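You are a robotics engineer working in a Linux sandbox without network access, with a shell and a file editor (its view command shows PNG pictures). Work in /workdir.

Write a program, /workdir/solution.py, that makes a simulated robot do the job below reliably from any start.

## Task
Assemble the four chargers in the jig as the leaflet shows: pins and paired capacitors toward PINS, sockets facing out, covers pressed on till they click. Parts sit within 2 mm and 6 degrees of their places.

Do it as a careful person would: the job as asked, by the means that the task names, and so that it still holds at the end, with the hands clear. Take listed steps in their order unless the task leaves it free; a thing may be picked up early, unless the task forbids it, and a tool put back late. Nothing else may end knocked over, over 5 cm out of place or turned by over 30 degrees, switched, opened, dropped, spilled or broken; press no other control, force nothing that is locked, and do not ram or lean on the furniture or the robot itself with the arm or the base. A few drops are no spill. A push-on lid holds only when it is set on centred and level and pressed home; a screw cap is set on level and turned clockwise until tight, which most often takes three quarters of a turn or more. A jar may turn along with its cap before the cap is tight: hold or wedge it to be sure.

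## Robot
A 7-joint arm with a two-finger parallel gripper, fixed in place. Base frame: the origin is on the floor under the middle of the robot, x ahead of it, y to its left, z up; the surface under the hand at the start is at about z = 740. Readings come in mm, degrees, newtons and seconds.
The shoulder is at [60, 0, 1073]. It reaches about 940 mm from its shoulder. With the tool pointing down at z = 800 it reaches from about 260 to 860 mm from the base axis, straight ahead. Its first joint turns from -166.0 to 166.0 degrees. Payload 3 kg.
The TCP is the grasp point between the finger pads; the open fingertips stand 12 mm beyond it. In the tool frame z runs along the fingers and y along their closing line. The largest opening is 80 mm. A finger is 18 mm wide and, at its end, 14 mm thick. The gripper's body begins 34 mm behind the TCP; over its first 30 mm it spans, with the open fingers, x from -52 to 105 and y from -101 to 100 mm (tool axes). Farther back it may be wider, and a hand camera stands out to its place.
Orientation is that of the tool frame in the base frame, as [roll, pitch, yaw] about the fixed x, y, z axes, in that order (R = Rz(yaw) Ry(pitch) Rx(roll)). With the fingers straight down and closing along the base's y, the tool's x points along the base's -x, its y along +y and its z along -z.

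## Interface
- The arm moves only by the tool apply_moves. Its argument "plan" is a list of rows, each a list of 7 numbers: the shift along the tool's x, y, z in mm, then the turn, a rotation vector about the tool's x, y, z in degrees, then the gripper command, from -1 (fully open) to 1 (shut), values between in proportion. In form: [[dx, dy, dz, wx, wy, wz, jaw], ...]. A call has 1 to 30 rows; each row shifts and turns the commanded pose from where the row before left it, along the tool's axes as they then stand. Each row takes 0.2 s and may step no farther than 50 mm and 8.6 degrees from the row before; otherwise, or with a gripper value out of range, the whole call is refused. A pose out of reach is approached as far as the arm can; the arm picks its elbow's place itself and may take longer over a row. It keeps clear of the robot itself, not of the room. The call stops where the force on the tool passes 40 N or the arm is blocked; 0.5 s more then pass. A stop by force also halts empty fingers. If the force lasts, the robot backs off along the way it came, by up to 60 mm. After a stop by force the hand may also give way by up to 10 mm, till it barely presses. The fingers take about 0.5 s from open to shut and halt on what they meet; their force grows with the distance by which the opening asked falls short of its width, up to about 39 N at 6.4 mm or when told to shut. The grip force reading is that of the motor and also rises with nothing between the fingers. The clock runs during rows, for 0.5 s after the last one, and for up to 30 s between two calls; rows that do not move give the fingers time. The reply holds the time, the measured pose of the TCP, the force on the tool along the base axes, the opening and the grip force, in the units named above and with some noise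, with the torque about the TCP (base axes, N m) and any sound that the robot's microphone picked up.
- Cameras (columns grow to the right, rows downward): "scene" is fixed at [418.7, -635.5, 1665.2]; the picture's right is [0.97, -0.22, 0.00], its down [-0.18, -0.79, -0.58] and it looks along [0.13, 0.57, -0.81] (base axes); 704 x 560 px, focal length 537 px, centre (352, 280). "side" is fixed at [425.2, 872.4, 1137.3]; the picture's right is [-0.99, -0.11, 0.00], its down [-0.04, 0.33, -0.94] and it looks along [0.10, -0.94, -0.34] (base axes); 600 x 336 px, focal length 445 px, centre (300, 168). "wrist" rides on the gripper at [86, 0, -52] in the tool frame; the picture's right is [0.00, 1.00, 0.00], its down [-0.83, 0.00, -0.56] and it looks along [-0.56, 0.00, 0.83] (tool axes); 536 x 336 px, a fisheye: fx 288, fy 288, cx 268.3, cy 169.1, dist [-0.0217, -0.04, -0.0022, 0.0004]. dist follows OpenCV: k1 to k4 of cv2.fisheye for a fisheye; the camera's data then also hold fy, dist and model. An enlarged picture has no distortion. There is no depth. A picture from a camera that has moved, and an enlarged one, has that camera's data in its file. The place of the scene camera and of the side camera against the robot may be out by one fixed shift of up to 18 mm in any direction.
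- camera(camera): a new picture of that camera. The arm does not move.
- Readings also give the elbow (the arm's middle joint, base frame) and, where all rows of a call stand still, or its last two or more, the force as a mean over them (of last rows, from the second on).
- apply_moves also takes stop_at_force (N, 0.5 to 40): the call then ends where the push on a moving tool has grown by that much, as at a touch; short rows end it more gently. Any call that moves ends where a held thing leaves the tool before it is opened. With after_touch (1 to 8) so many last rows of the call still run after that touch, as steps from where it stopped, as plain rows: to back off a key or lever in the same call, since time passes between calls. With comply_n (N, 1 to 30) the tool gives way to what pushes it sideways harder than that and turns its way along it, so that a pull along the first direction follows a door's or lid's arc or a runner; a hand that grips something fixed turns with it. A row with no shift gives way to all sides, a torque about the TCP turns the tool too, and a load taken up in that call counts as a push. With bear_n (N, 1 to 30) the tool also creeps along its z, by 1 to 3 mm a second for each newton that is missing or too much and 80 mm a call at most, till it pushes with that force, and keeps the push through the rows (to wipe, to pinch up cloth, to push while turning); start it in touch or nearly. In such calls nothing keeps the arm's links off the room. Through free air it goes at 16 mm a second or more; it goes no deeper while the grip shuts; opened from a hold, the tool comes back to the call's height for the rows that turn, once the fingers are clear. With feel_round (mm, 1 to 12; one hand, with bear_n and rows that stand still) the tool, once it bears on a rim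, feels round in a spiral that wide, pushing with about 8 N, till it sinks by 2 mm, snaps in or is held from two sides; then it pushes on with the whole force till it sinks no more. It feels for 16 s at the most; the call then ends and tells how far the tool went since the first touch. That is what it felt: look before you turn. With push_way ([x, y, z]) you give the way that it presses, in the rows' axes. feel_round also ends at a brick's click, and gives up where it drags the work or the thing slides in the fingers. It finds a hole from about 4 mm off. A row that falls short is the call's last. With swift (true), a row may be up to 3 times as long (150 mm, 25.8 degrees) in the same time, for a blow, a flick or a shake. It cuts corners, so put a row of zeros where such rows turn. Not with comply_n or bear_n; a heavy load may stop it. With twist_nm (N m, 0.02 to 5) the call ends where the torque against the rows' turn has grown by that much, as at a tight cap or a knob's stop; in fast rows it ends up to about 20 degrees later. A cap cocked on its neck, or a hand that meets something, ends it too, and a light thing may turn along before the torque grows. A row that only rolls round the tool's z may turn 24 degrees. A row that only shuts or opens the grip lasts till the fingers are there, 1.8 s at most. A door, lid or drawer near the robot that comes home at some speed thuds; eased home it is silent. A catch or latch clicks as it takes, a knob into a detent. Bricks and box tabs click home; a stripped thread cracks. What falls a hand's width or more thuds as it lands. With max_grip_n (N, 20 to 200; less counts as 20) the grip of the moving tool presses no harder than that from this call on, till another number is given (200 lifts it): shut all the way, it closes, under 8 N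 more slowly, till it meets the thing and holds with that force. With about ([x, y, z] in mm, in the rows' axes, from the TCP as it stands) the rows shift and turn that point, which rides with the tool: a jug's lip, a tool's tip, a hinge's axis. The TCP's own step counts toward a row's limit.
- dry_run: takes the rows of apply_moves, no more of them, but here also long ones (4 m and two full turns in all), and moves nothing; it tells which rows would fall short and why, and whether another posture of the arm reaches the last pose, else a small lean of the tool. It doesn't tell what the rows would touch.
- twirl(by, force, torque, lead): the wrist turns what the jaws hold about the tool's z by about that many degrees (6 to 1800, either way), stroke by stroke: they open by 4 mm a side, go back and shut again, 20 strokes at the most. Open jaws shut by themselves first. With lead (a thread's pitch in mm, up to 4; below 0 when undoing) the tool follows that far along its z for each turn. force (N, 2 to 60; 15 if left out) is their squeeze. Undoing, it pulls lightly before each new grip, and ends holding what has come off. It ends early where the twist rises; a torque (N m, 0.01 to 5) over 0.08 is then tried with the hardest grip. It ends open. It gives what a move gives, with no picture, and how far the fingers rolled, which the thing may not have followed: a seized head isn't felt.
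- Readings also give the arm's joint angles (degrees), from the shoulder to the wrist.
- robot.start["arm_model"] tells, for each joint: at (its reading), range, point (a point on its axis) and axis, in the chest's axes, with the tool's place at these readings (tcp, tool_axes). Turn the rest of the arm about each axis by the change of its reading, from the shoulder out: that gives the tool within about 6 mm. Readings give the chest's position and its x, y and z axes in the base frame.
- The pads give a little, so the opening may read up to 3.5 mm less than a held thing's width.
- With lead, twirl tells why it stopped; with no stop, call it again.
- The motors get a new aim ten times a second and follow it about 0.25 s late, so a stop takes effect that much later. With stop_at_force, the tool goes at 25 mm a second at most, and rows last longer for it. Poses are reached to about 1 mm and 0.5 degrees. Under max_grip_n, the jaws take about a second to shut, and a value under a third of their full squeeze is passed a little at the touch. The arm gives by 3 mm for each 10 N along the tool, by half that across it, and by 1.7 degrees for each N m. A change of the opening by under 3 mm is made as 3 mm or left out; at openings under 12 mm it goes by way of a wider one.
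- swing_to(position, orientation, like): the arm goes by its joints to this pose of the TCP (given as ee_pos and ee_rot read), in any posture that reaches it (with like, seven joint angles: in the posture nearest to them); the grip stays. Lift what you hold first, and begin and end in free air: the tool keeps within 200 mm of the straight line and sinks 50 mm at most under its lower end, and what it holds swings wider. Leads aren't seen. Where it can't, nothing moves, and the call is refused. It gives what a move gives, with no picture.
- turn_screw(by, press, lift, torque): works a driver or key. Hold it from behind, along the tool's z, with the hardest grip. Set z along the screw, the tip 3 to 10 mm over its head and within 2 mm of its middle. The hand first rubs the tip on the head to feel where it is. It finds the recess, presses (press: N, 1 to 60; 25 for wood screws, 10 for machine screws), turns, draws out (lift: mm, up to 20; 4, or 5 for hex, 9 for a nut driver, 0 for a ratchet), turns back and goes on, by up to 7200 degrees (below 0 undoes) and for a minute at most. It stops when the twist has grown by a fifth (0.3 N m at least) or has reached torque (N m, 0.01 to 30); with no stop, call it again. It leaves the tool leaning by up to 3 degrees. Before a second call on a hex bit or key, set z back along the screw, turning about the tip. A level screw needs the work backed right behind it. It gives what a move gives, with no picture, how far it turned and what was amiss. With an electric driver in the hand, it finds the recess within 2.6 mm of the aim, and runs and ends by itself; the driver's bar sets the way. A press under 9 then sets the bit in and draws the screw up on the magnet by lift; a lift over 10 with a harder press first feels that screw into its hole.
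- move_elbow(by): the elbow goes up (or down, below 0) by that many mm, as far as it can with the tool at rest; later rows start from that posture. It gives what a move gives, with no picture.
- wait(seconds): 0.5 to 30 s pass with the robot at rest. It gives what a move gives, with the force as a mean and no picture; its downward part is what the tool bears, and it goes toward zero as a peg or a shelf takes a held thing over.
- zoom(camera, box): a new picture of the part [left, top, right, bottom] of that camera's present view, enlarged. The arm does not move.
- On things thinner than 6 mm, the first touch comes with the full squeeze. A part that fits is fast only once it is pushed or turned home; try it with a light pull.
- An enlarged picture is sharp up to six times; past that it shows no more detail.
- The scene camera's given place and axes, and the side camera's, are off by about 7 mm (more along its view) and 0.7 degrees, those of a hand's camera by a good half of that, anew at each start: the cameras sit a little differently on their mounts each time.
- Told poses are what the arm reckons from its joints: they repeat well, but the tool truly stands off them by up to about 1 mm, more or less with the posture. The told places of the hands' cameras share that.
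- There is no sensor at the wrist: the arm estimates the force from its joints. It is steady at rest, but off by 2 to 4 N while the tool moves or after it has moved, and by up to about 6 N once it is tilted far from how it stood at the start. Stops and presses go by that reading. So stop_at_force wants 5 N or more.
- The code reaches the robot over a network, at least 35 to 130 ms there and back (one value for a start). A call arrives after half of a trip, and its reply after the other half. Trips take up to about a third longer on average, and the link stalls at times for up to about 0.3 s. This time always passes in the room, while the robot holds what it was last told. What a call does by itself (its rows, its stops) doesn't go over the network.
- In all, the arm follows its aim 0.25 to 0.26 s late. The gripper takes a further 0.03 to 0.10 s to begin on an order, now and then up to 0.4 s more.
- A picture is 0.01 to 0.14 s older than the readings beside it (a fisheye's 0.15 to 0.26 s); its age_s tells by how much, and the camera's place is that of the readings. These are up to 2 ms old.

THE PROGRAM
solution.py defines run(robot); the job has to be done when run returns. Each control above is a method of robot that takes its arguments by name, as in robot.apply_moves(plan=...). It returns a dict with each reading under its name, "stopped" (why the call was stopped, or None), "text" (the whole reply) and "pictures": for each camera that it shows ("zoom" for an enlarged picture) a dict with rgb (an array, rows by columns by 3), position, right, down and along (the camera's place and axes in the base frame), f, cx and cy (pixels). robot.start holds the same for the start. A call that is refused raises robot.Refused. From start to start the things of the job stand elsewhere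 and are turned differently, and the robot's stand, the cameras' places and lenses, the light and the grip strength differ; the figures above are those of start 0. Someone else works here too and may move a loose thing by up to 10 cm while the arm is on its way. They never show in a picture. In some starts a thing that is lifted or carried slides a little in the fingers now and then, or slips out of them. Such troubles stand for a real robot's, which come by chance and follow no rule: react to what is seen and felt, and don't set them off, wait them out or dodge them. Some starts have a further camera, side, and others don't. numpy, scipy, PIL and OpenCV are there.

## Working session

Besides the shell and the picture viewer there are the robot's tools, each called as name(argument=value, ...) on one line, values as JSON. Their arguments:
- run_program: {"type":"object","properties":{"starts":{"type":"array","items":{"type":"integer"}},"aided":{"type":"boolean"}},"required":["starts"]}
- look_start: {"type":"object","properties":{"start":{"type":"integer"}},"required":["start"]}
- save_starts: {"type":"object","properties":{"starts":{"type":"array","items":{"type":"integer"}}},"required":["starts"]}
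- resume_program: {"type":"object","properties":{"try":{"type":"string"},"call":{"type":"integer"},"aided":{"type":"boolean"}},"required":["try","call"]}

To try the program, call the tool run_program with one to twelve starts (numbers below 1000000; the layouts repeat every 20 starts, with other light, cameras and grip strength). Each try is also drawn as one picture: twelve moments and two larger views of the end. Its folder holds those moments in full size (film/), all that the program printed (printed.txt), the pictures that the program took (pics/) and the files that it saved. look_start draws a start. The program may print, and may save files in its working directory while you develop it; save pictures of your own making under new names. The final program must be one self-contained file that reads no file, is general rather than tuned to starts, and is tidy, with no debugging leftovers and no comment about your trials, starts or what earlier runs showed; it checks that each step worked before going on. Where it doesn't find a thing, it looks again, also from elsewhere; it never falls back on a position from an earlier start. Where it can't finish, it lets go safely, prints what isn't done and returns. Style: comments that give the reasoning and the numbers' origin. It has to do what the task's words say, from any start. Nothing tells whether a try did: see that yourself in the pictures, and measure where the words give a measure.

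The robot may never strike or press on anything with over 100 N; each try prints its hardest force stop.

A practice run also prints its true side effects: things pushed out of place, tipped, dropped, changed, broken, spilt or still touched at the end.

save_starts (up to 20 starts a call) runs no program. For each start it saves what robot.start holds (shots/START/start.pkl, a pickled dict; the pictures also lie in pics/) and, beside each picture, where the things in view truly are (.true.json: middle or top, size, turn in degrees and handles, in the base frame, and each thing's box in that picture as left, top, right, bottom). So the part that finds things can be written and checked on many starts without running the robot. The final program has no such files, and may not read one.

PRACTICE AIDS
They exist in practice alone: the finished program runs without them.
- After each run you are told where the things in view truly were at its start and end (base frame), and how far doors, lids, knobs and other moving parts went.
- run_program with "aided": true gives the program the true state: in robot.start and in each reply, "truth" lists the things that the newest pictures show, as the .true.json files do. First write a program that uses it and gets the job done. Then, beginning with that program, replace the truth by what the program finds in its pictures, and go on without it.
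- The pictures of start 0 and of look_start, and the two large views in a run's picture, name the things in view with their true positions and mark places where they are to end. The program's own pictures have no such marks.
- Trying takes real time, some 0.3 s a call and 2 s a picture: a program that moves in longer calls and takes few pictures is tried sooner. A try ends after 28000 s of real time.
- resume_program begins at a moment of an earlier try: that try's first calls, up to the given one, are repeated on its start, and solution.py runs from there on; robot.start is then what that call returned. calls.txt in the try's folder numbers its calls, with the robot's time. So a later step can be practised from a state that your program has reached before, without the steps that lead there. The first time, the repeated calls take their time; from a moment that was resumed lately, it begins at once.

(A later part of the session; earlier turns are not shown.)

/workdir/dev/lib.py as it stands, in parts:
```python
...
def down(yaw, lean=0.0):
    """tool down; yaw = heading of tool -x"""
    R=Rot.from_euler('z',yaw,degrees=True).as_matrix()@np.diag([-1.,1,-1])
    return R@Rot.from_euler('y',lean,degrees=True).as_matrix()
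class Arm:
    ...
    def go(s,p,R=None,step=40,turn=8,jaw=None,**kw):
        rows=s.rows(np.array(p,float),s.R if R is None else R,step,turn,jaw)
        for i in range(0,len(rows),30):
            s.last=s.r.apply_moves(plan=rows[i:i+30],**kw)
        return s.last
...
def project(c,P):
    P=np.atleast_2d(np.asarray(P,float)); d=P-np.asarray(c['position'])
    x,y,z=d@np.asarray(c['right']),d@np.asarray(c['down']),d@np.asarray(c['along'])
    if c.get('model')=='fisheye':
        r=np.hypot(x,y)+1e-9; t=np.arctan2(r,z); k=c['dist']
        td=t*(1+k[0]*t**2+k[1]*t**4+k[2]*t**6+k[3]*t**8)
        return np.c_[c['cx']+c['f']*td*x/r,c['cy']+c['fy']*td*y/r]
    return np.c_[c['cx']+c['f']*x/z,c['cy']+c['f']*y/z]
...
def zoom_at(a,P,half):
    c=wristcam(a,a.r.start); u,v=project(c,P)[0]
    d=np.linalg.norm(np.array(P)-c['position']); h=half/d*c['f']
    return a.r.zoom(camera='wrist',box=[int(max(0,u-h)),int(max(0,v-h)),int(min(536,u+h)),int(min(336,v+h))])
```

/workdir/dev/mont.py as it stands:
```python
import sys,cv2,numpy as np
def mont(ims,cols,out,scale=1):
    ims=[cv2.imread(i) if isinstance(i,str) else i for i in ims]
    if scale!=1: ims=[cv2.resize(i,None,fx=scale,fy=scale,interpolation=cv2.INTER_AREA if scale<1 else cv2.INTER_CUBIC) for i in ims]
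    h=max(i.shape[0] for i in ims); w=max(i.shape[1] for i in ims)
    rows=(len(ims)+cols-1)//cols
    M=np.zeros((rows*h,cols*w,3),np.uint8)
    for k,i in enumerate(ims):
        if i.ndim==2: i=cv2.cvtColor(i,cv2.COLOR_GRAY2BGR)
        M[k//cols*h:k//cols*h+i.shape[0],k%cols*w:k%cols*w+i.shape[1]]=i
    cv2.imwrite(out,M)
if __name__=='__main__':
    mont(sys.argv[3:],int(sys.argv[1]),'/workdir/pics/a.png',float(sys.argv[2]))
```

View /workdir/pics/a.png

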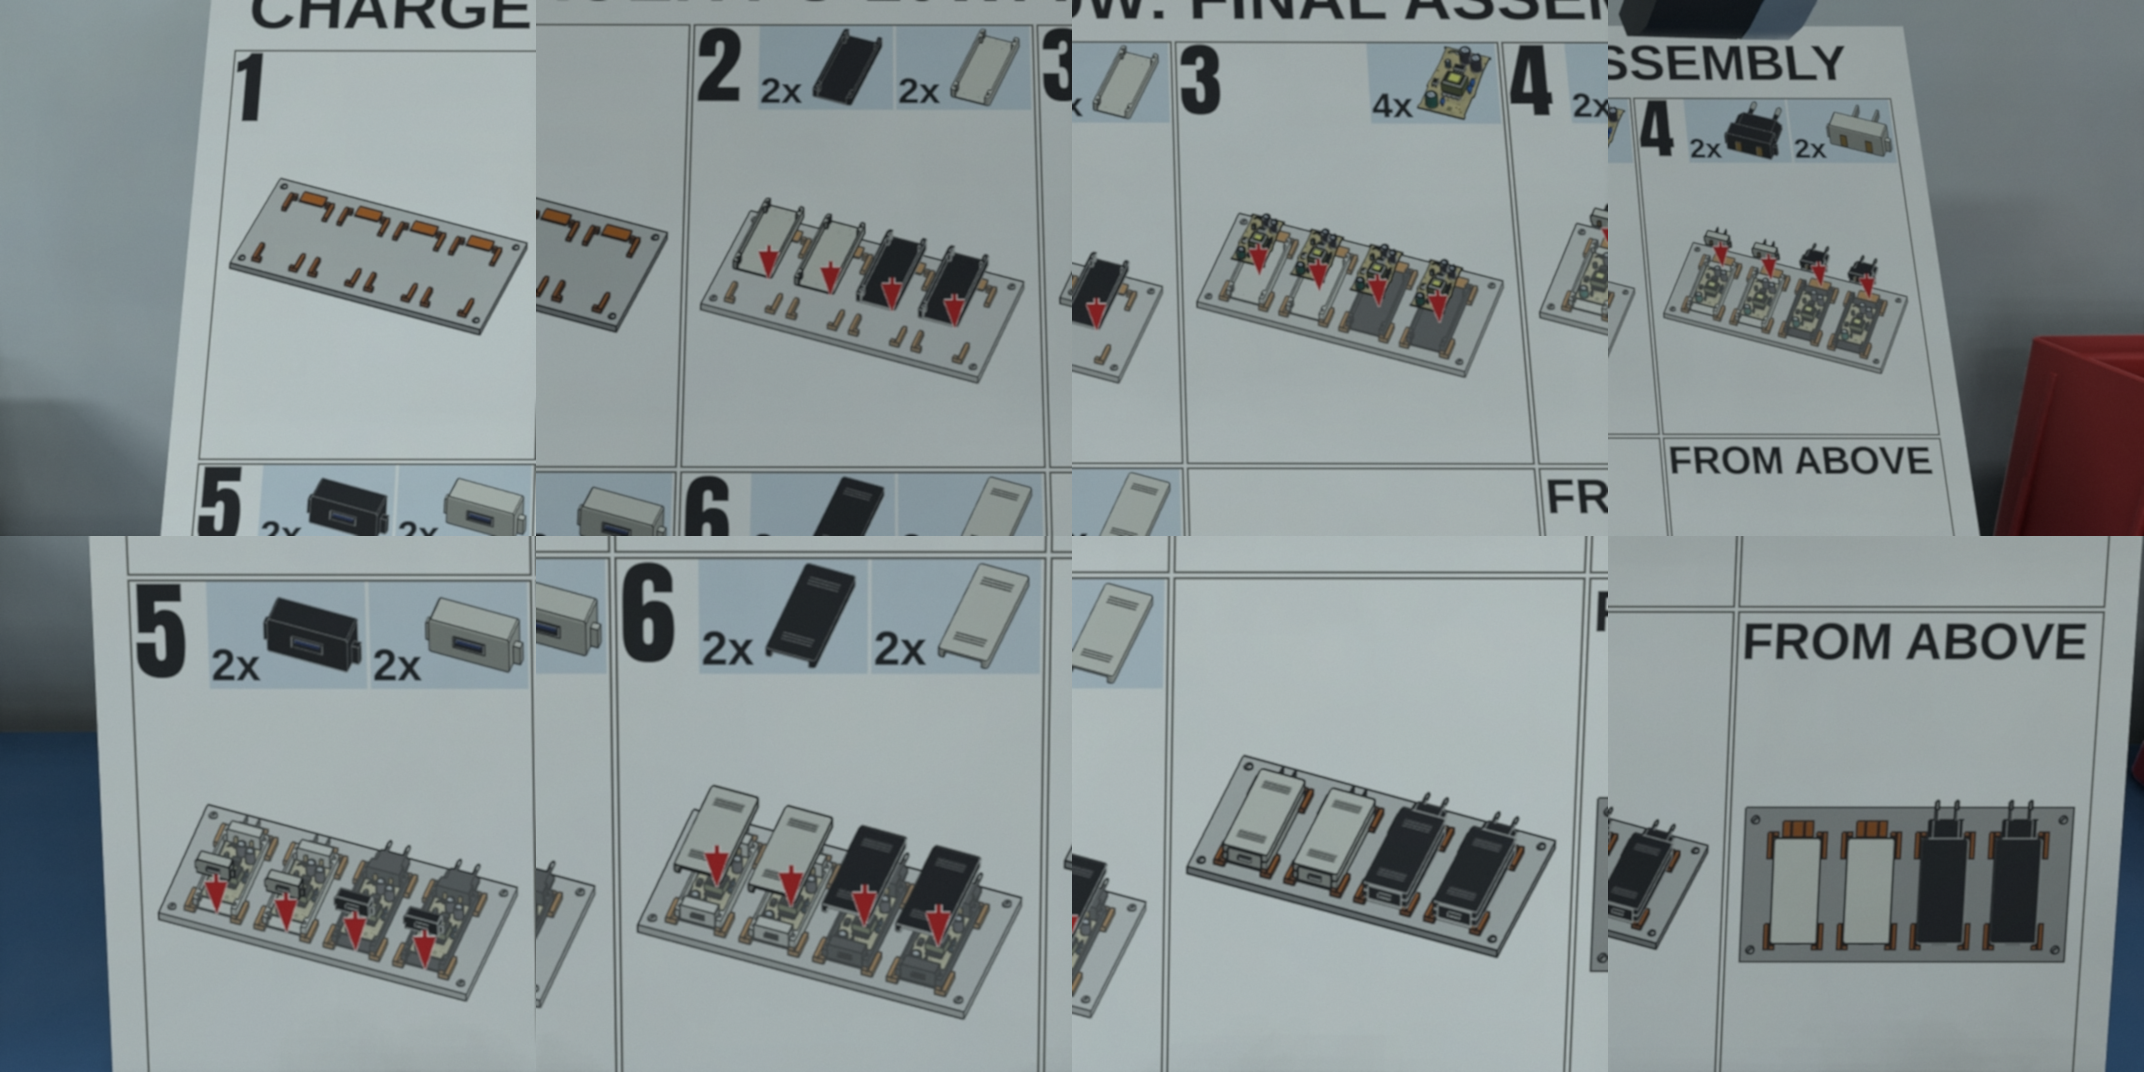

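```bash
cd /workdir; cat >> dev/lib.py <<'E'
CAM=np.array([86,0,-52.]); ALONG=np.array([-0.562,0,0.827])
def view(a,P,heading,dist,half,lean=0):
    R=down(heading,lean); p=np.array(P,float)-R@(CAM+ALONG*dist)
    if np.linalg.norm(p[:2]-a.p[:2])>5: a.go([a.p[0],a.p[1],max(a.p[2],830)])
    a.go([p[0],p[1],max(p[2],830)],R); a.go(p,R)
    a.r.wait(seconds=0.5)
    r=zoom_at(a,P,half)
    return r
E
cat > solution.py <<'E'
import sys,os
sys.path.insert(0,'/workdir/dev')
from lib import *
def run(robot):
    a=Arm(robot)
    # shell
    view(a,[453,61,747],-14,170,65,lean=34)
    view(a,[453,61,747],-14,170,65)
    view(a,[453,61,747],76,170,65)
    view(a,[453+40,61-10,747],60,140,32)
    # board
    view(a,[600,221,749],16,170,50,lean=34)
    view(a,[600,221,749],16,150,50)
    view(a,[600,221,749],106,150,50)
    view(a,[600,221,749],16,190,50,lean=-25)
    # flat
    view(a,[676,129,749],6,170,30,lean=34)
    view(a,[676,129,749],6,150,30)
    view(a,[676,129,749],96,150,30)
    view(a,[676,129,749],96,190,30,lean=-25)
    # round
    view(a,[737,-231,749],4,170,36,lean=34)
    view(a,[737,-231,749],4,150,36)
    view(a,[737,-231,749],94,150,36)
    view(a,[737,-231,749],-86,150,36)
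    # socket
    view(a,[400,-214,749],-41,170,30,lean=34)
    view(a,[400,-214,749],-41,150,30)
    view(a,[400,-214,749],49,150,30)
    view(a,[400,-214,749],139,150,30)
    # cover
    view(a,[617,-285,747],0,170,65,lean=34)
    view(a,[617,-285,747],-20,170,65)
    view(a,[617,-285,747],70,170,65)
    view(a,[617,-285,747],20,190,65,lean=-25)
    # jig
    view(a,[610,40,747],0,190,85,lean=34)
    view(a,[610,40,747],0,190,85)
    view(a,[660,40,747],90,150,40)
    view(a,[560,40,747],0,150,40)
E
```

```text
(no output)
```

run_program(starts=[0], aided=true)

```text
start 0: the program crashed; ended at 129 s after 119 calls; force stops 5, the hardest at 44 N; side effects: none; picture: runs/005_start0/film.png
truly, at the start (base frame, mm): white lower shell middle [453.0, 61.0, 747.0], turned -104.0 degrees; charger board middle [600.0, 221.0, 749.0], turned 16.0 degrees; flat pin block middle [676.0, 129.0, 749.0], turned 96.0 degrees; white socket block middle [840.0, 176.0, 749.0], turned -115.0 degrees; white lower shell middle [467.0, 188.0, 747.0], turned -60.0 degrees; charger board middle [469.0, -426.0, 749.0], turned -84.0 degrees; flat pin block middle [829.0, -106.0, 749.0], turned 112.0 degrees; white socket block middle [837.0, 57.0, 749.0], turned 65.0 degrees; black lower shell middle [724.0, 338.0, 747.0], turned -51.0 degrees; charger board middle [534.0, 313.0, 749.0], turned 79.0 degrees; round pin block middle [755.0, 22.0, 749.0], turned -56.0 degrees; black socket block middle [807.0, -158.0, 749.0], turned 168.0 degrees; black lower shell middle [749.0, 193.0, 747.0], turned 4.0 degrees; charger board middle [751.0, -445.0, 749.0], turned -157.0 degrees; round pin block middle [737.0, -231.0, 749.0], turned -176.0 degrees; black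 socket block middle [400.0, -214.0, 749.0], turned -131.0 degrees
truly, at the end (base frame, mm): white lower shell middle [453.0, 61.0, 747.0], turned -104.0 degrees; charger board middle [600.0, 221.0, 749.0], turned 16.0 degrees; flat pin block middle [676.0, 129.0, 749.0], turned 96.0 degrees; white socket block middle [840.0, 176.0, 749.0], turned -115.0 degrees; white lower shell middle [467.0, 188.0, 747.0], turned -60.0 degrees; charger board middle [469.0, -426.0, 749.0], turned -84.0 degrees; flat pin block middle [829.0, -106.0, 749.0], turned 112.0 degrees; white socket block middle [837.0, 57.0, 749.0], turned 65.0 degrees; black lower shell middle [724.0, 338.0, 747.0], turned -51.0 degrees; charger board middle [534.0, 313.0, 749.0], turned 79.0 degrees; round pin block middle [755.0, 22.0, 749.0], turned -56.0 degrees; black socket block middle [807.0, -158.0, 749.0], turned 168.0 degrees; black lower shell middle [749.0, 193.0, 747.0], turned 4.0 degrees; charger board middle [751.0, -445.0, 749.0], turned -157.0 degrees; round pin block middle [737.0, -231.0, 749.0], turned -176.0 degrees; black socket block middle [390.0, -210.0, 749.0], turned -121.0 degrees
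Traceback (most recent call last):
  File "solution.py", line 37, in run
    view(a,[610,40,747],0,190,85,lean=34)
    ~~~~^^^^^^^^^^^^^^^^^^^^^^^^^^^^^^^^^
  File "/workdir/dev/lib.py", line 54, in view
    r=zoom_at(a,P,half)
  File "/workdir/dev/lib.py", line 47, in zoom_at
    return a.r.zoom(camera='wrist',box=[int(max(0,u-h)),int(max(0,v-h)),int(min(536,u+h)),int(min(336,v+h))])
           ~~~~~~~~^^^^^^^^^^^^^^^^^^^^^^^^^^^^^^^^^^^^^^^^^^^^^^^^^^^^^^^^^^^^^^^^^^^^^^^^^^^^^^^^^^^^^^^^^^
Refused: 352 is not a number from 0 to 336
```

```bash
cd /workdir; python3 - <<'E'
import sys,glob,cv2; sys.path.insert(0,'dev')
from mont import mont
f=sorted(glob.glob('runs/005_start0/pics/*_zoom.png')); print(f)
ims=[cv2.imread(i)[::-1,::-1] for i in f]
mont(ims[:12],4,'pics/a.png')
mont(ims[12:],4,'pics/b.png')
E
```

```text
['runs/005_start0/pics/005_zoom.png', 'runs/005_start0/pics/011_zoom.png', 'runs/005_start0/pics/017_zoom.png', 'runs/005_start0/pics/023_zoom.png', 'runs/005_start0/pics/028_zoom.png', 'runs/005_start0/pics/034_zoom.png', 'runs/005_start0/pics/039_zoom.png', 'runs/005_start0/pics/045_zoom.png', 'runs/005_start0/pics/051_zoom.png', 'runs/005_start0/pics/057_zoom.png', 'runs/005_start0/pics/062_zoom.png', 'runs/005_start0/pics/068_zoom.png', 'runs/005_start0/pics/074_zoom.png', 'runs/005_start0/pics/080_zoom.png', 'runs/005_start0/pics/085_zoom.png', 'runs/005_start0/pics/090_zoom.png', 'runs/005_start0/pics/096_zoom.png', 'runs/005_start0/pics/102_zoom.png', 'runs/005_start0/pics/106_zoom.png', 'runs/005_start0/pics/111_zoom.png', 'runs/005_start0/pics/117_zoom.png', 'runs/005_start0/pics/122_zoom.png', 'runs/005_start0/pics/128_zoom.png', 'runs/005_start0/pics/134_zoom.png']
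```

View /workdir/pics/a.png

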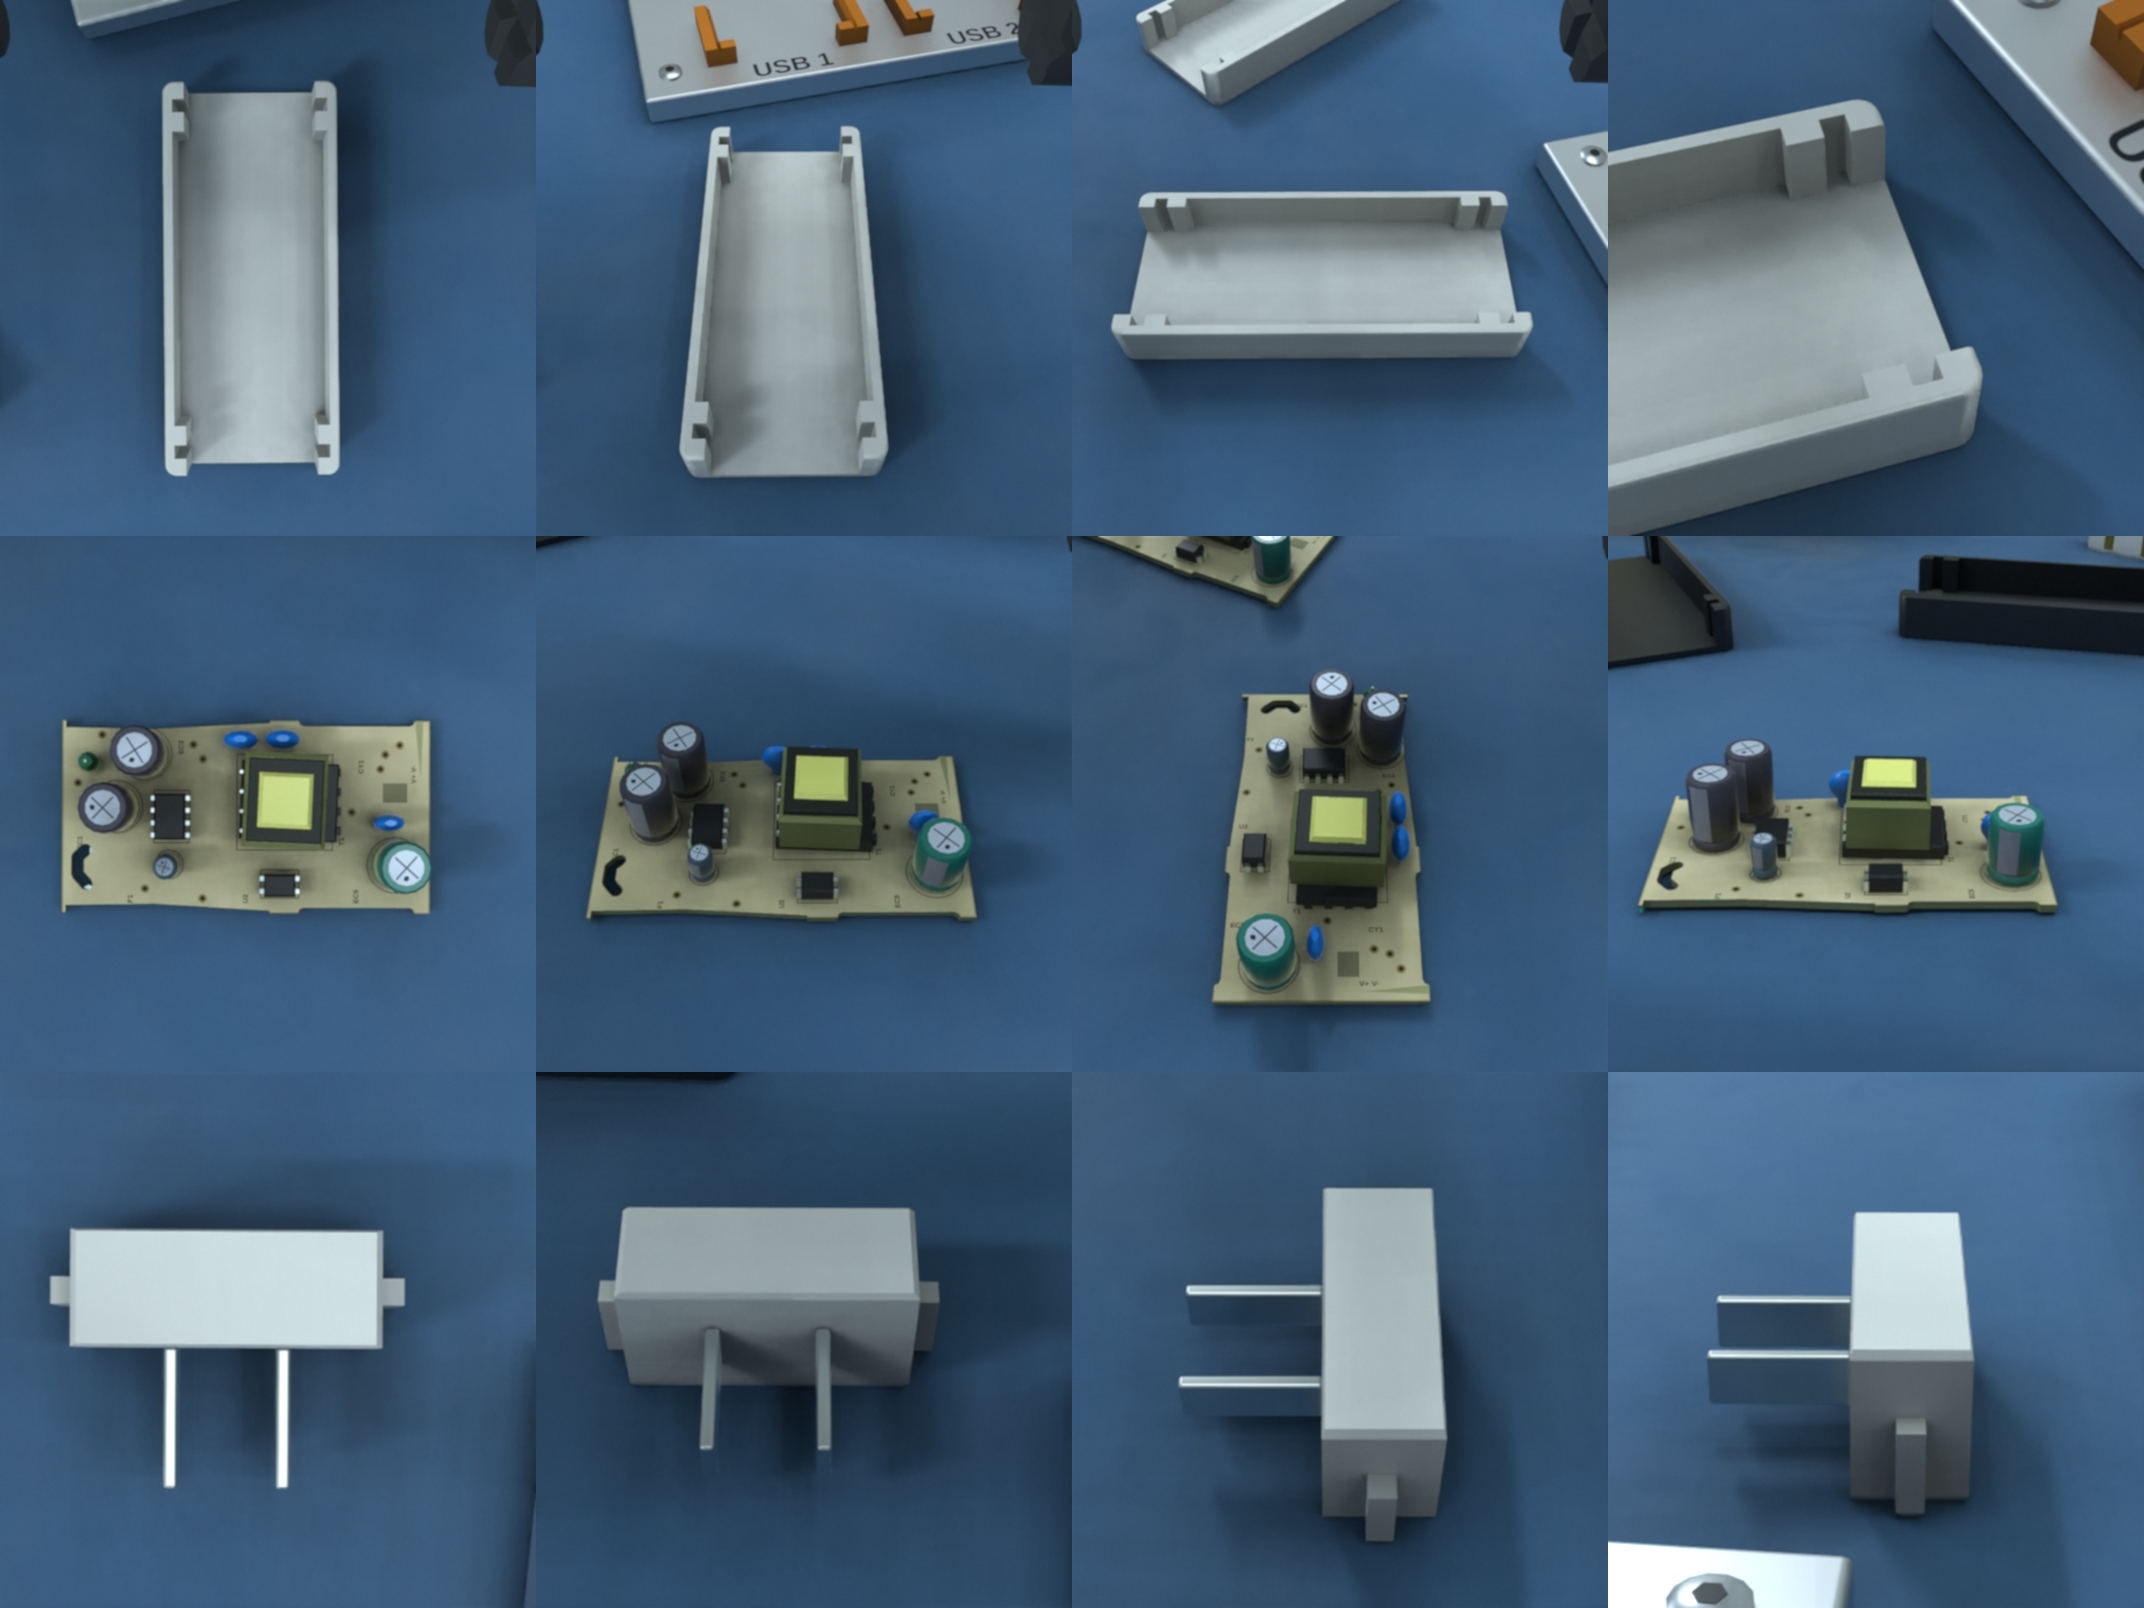

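View /workdir/pics/b.png

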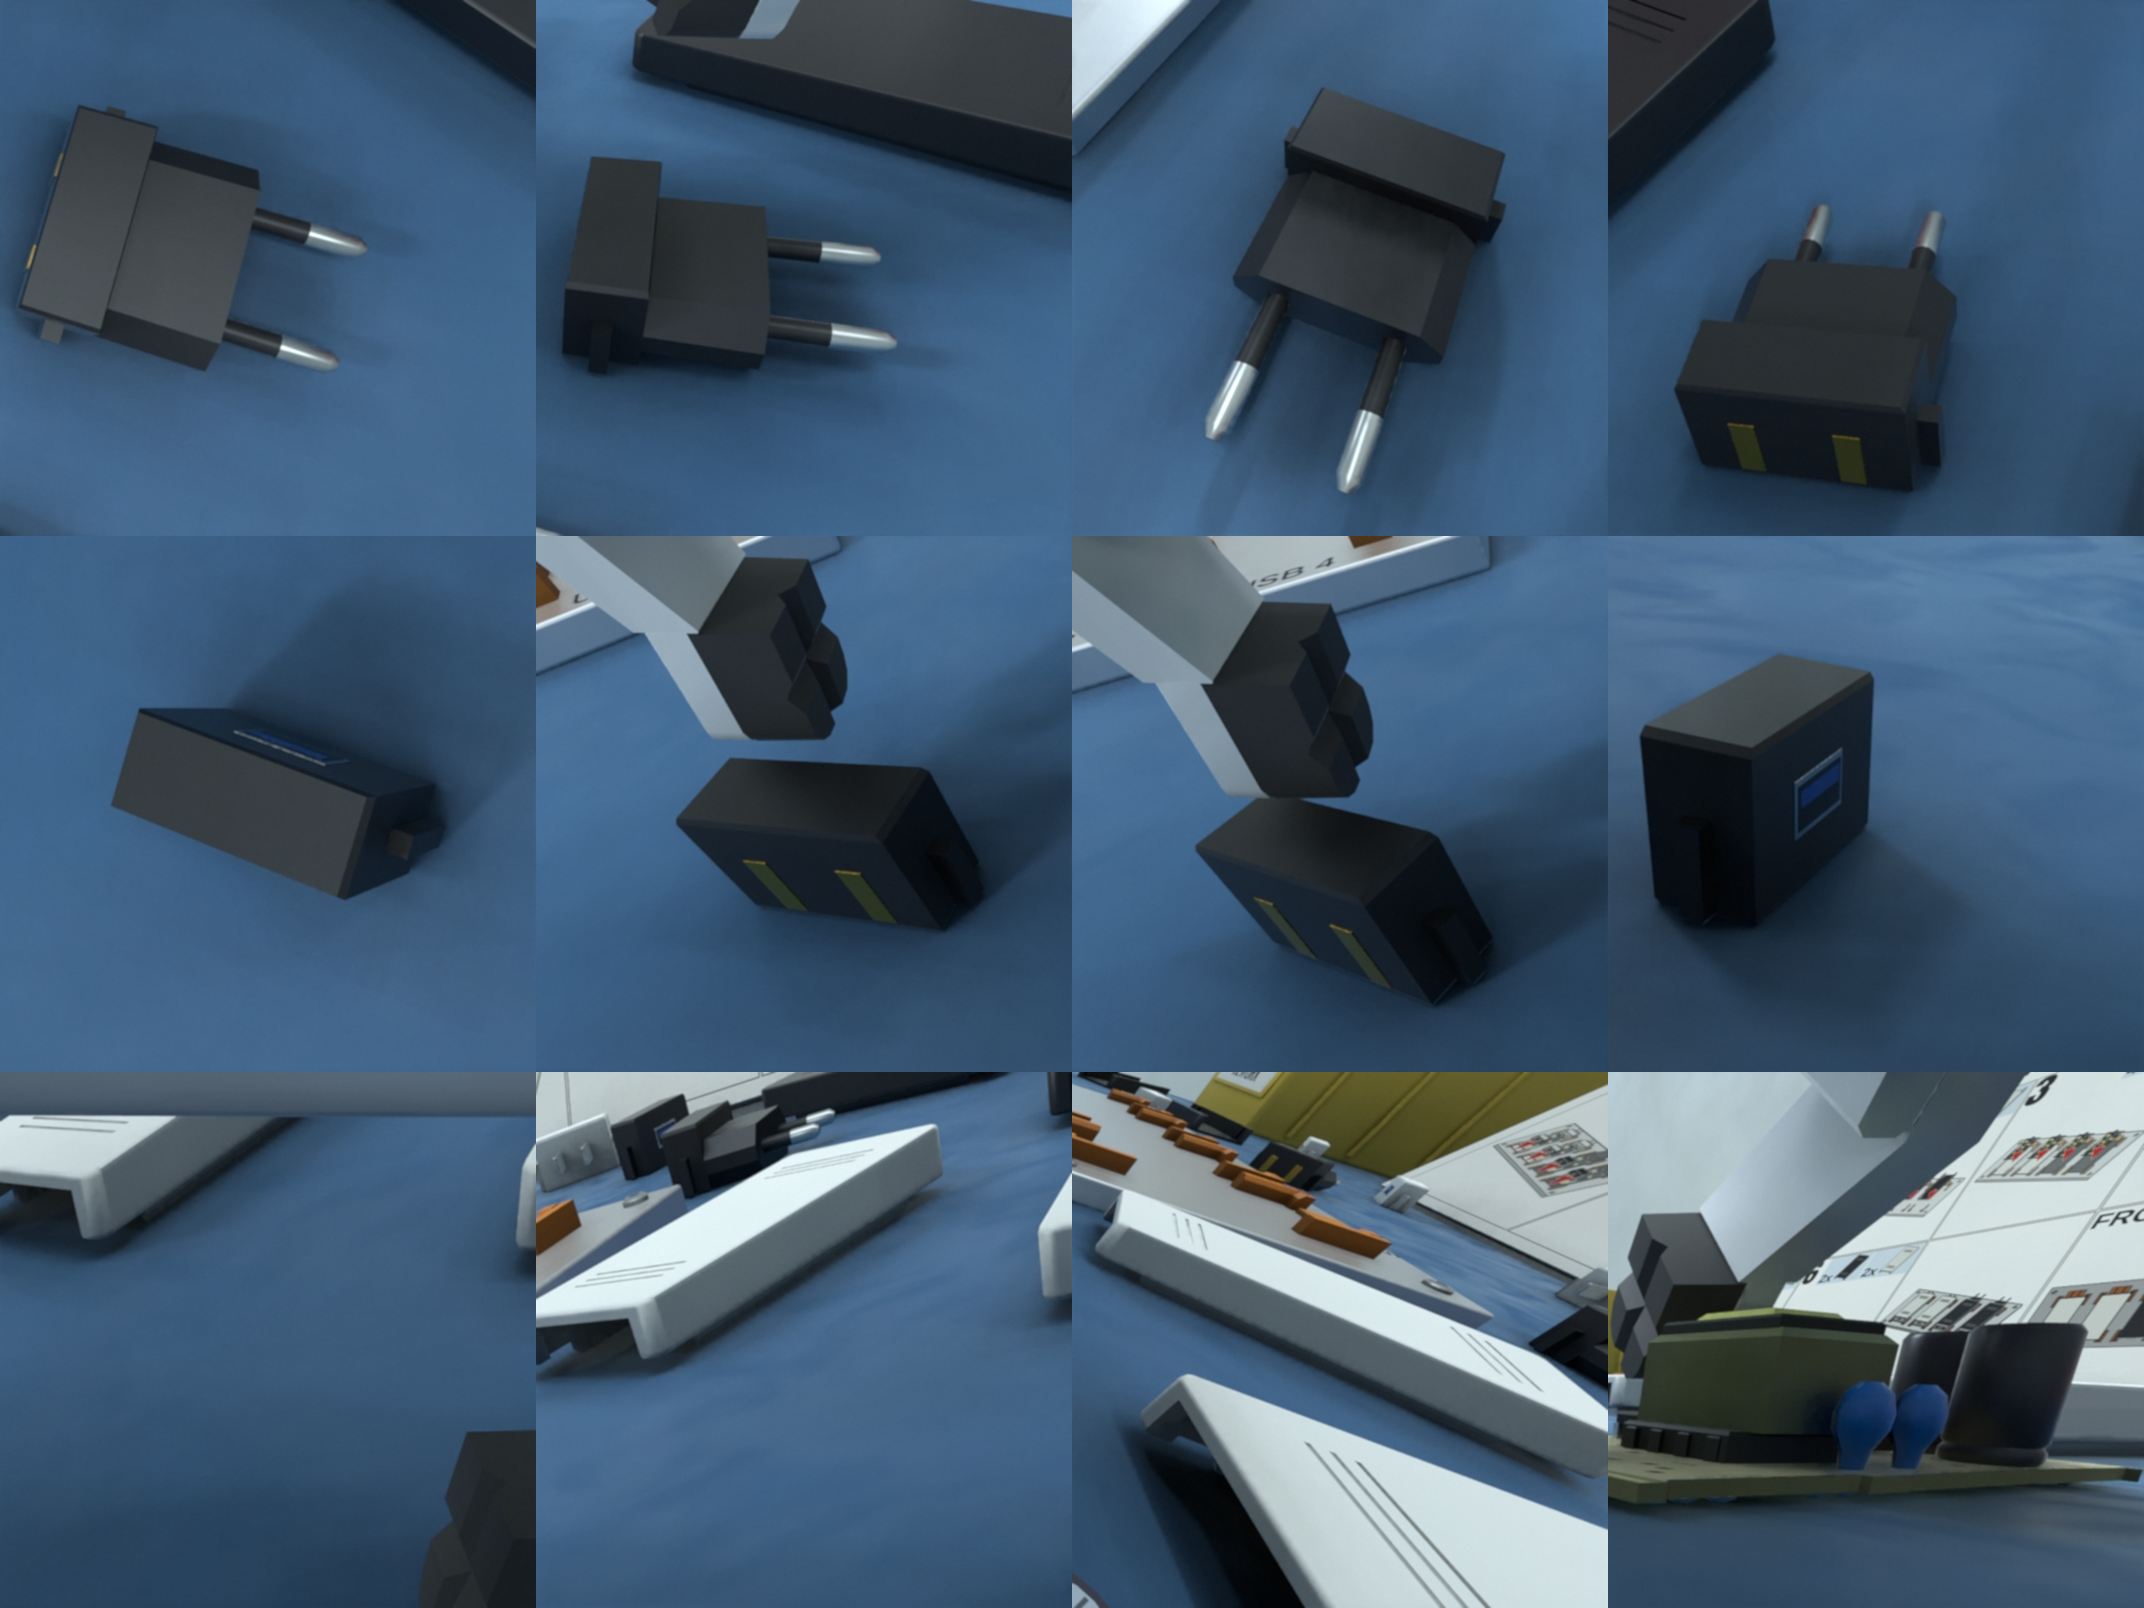

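```bash
cd /workdir; sed -n 60,82p runs/005_start0/calls.txt; python3 - <<'E'
import json,pickle,numpy as np
import glob
for i in range(20):
    s=pickle.load(open(f'shots/{i}/start.pkl','rb'))
    T={}
    for f in glob.glob(f'shots/{i}/pics/*.true.json'):
        for t in json.load(open(f))['things']: T[(t['name'],tuple(t['centre']))]=t
    c=np.array([t['centre'] for t in T.values()])
    r=np.hypot(c[:,0],c[:,1])
    w=s['pictures']['wrist']
    print(i,len(T),'x',c[:,0].min(),c[:,0].max(),'y',c[:,1].min(),c[:,1].max(),'r',r.min().round(),r.max().round(),'z',set(t['foot_top_z'][0] for t in T.values()),s['ee_pos'],s['chest position'][2],w['f'],w['rgb'].shape[:2],round(s['pictures']['scene']['f']),np.round(s['pictures']['scene']['position']),set(t['name'] for t in T.values() if 'cover' in t['name'] or 'jig' in t['name']))
E
```

```text
60 64.8 s apply_moves
61 65.6 s apply_moves
62 66.7 s wait
63 66.8 s zoom
64 67.6 s apply_moves
65 69.5 s apply_moves
66 70.3 s apply_moves
67 71.4 s wait
68 71.6 s zoom
69 74.6 s apply_moves
70 75.4 s apply_moves
71 76.5 s wait
72 76.6 s zoom
73 81.8 s apply_moves
74 82.6 s apply_moves
75 83.7 s wait
76 83.8 s zoom
77 84.7 s apply_moves
78 86.9 s apply_moves
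79 87.7 s apply_moves
80 88.8 s wait
81 88.8 s zoom
82 89.7 s apply_moves
0 16 x 400.0 840.0 y -445.0 338.0 r 454.0 873.0 z {740.0} [417.9, -3.8, 1070.9] 1073.0 288.0 (336, 536) 537 [ 419. -636. 1665.] set()
1 16 x 425.0 828.0 y -461.0 370.0 r 425.0 842.0 z {740.0} [385.6, 73.9, 1062.3] 1073.0 288.0 (336, 536) 590 [ 181. -711. 1545.] set()
2 16 x 388.0 832.0 y -487.0 348.0 r 485.0 894.0 z {740.0} [373.7, -13.1, 1076.4] 1073.1 288.0 (336, 536) 537 [  98. -623. 1558.] set()
3 16 x 416.0 845.0 y -326.0 490.0 r 486.0 882.0 z {740.0} [397.0, 279.1, 1087.6] 1072.9 288.0 (336, 536) 587 [  18. -503. 1507.] set()
4 16 x 402.0 850.0 y -552.0 336.0 r 404.0 922.0 z {740.0} [389.9, 130.0, 1085.1] 1073.0 288.0 (336, 536) 543 [ 390. -806. 1611.] set()
5 16 x 450.0 866.0 y -393.0 394.0 r 496.0 906.0 z {740.0} [481.2, -64.6, 999.0] 1073.1 288.0 (336, 536) 654 [ 136.  632. 1440.] set()
6 16 x 440.0 827.0 y -440.0 395.0 r 494.0 862.0 z {740.0} [341.8, 438.8, 1045.7] 1073.0 288.0 (336, 536) 656 [ 319. -777. 1471.] set()
7 16 x 142.0 857.0 y 91.0 718.0 r 514.0 898.0 z {740.0} [205.1, 334.9, 1087.9] 1073.0 288.0 (336, 536) 590 [ 405. -318. 1554.] set()
8 16 x 455.0 870.0 y -504.0 365.0 r 482.0 886.0 z {740.0} [441.8, -231.0, 1026.8] 1073.0 288.0 (336, 536) 769 [-101.  719. 1688.] set()
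9 16 x 440.0 886.0 y -445.0 365.0 r 483.0 903.0 z {740.0} [481.5, 62.1, 988.1] 1073.1 288.0 (336, 536) 769 [  43. -908. 1704.] set()
10 16 x 392.0 886.0 y -398.0 421.0 r 415.0 920.0 z {740.0} [322.8, 361.8, 993.9] 1073.0 288.0 (336, 536) 769 [  89. -625. 1996.] set()
11 16 x 51.0 783.0 y -754.0 -78.0 r 466.0 839.0 z {740.0} [130.4, -439.8, 997.7] 1072.8 288.0 (336, 536) 769 [ 497.  357. 1946.] set()
12 16 x 419.0 848.0 y -448.0 365.0 r 428.0 915.0 z {740.0} [388.6, -11.9, 1079.6] 1072.9 288.0 (336, 536) 468 [ 360. -659. 1609.] set()
13 16 x 433.0 815.0 y -445.0 416.0 r 449.0 822.0 z {740.0} [447.9, -17.6, 1072.5] 1073.1 288.0 (336, 536) 769 [ -330. -1229.  1767.] set()
14 16 x 122.0 811.0 y 75.0 846.0 r 490.0 881.0 z {740.0} [59.2, 432.4, 1019.9] 1073.2 288.0 (336, 536) 632 [ -94.  604. 1657.] set()
15 16 x 474.0 837.0 y -563.0 246.0 r 482.0 907.0 z {740.0} [422.2, -239.1, 1063.3] 1073.0 288.0 (336, 536) 769 [-126.  672. 1621.] set()
16 16 x 385.0 824.0 y -402.0 429.0 r 385.0 859.0 z {740.0} [256.4, 352.3, 1023.7] 1073.1 288.0 (336, 536) 624 [ 351.  579. 1682.] set()
17 16 x 406.0 816.0 y -509.0 375.0 r 412.0 877.0 z {740.0} [413.4, 377.8, 1004.9] 1072.8 288.0 (336, 536) 753 [ 164. -805. 1952.] set()
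18 16 x 409.0 827.0 y -495.0 302.0 r 418.0 882.0 z {740.0} [447.5, 99.6, 1038.5] 1072.9 288.0 (336, 536) 583 [ 275. -609. 1653.] set()
19 16 x 202.0 806.0 y 7.0 790.0 r 488.0 891.0 z {740.0} [417.1, 373.2, 1008.7] 1073.1 288.0 (336, 536) 604 [ 470. -464. 1464.] set()
```

```bash
cd /workdir; python3 - <<'E'
import json,pickle,numpy as np,cv2,sys
sys.path.insert(0,'dev')
from lib import *
from mont import mont
ims=[]
for i in range(20):
    s=pickle.load(open(f'shots/{i}/start.pkl','rb'))
    z=json.load(open(f'shots/{i}/pics/000_scene.true.json'))['things'][0]['foot_top_z'][0]
    c=s['pictures']['scene']
    xs=np.arange(1100,250,-3.); ys=np.arange(620,-620,-3.)
    X,Y=np.meshgrid(xs,ys,indexing='ij')
    uv=project(c,np.c_[X.ravel(),Y.ravel(),np.full(X.size,z)]).astype(np.float32).reshape(*X.shape,2)
    im=cv2.remap(c['rgb'][...,::-1].copy(),uv[...,0],uv[...,1],cv2.INTER_LINEAR)
    cv2.putText(im,str(i),(5,20),0,.7,(0,255,255),2)
    ims.append(im)
mont(ims,4,'pics/a.png')
E
```

```text
(no output)
```

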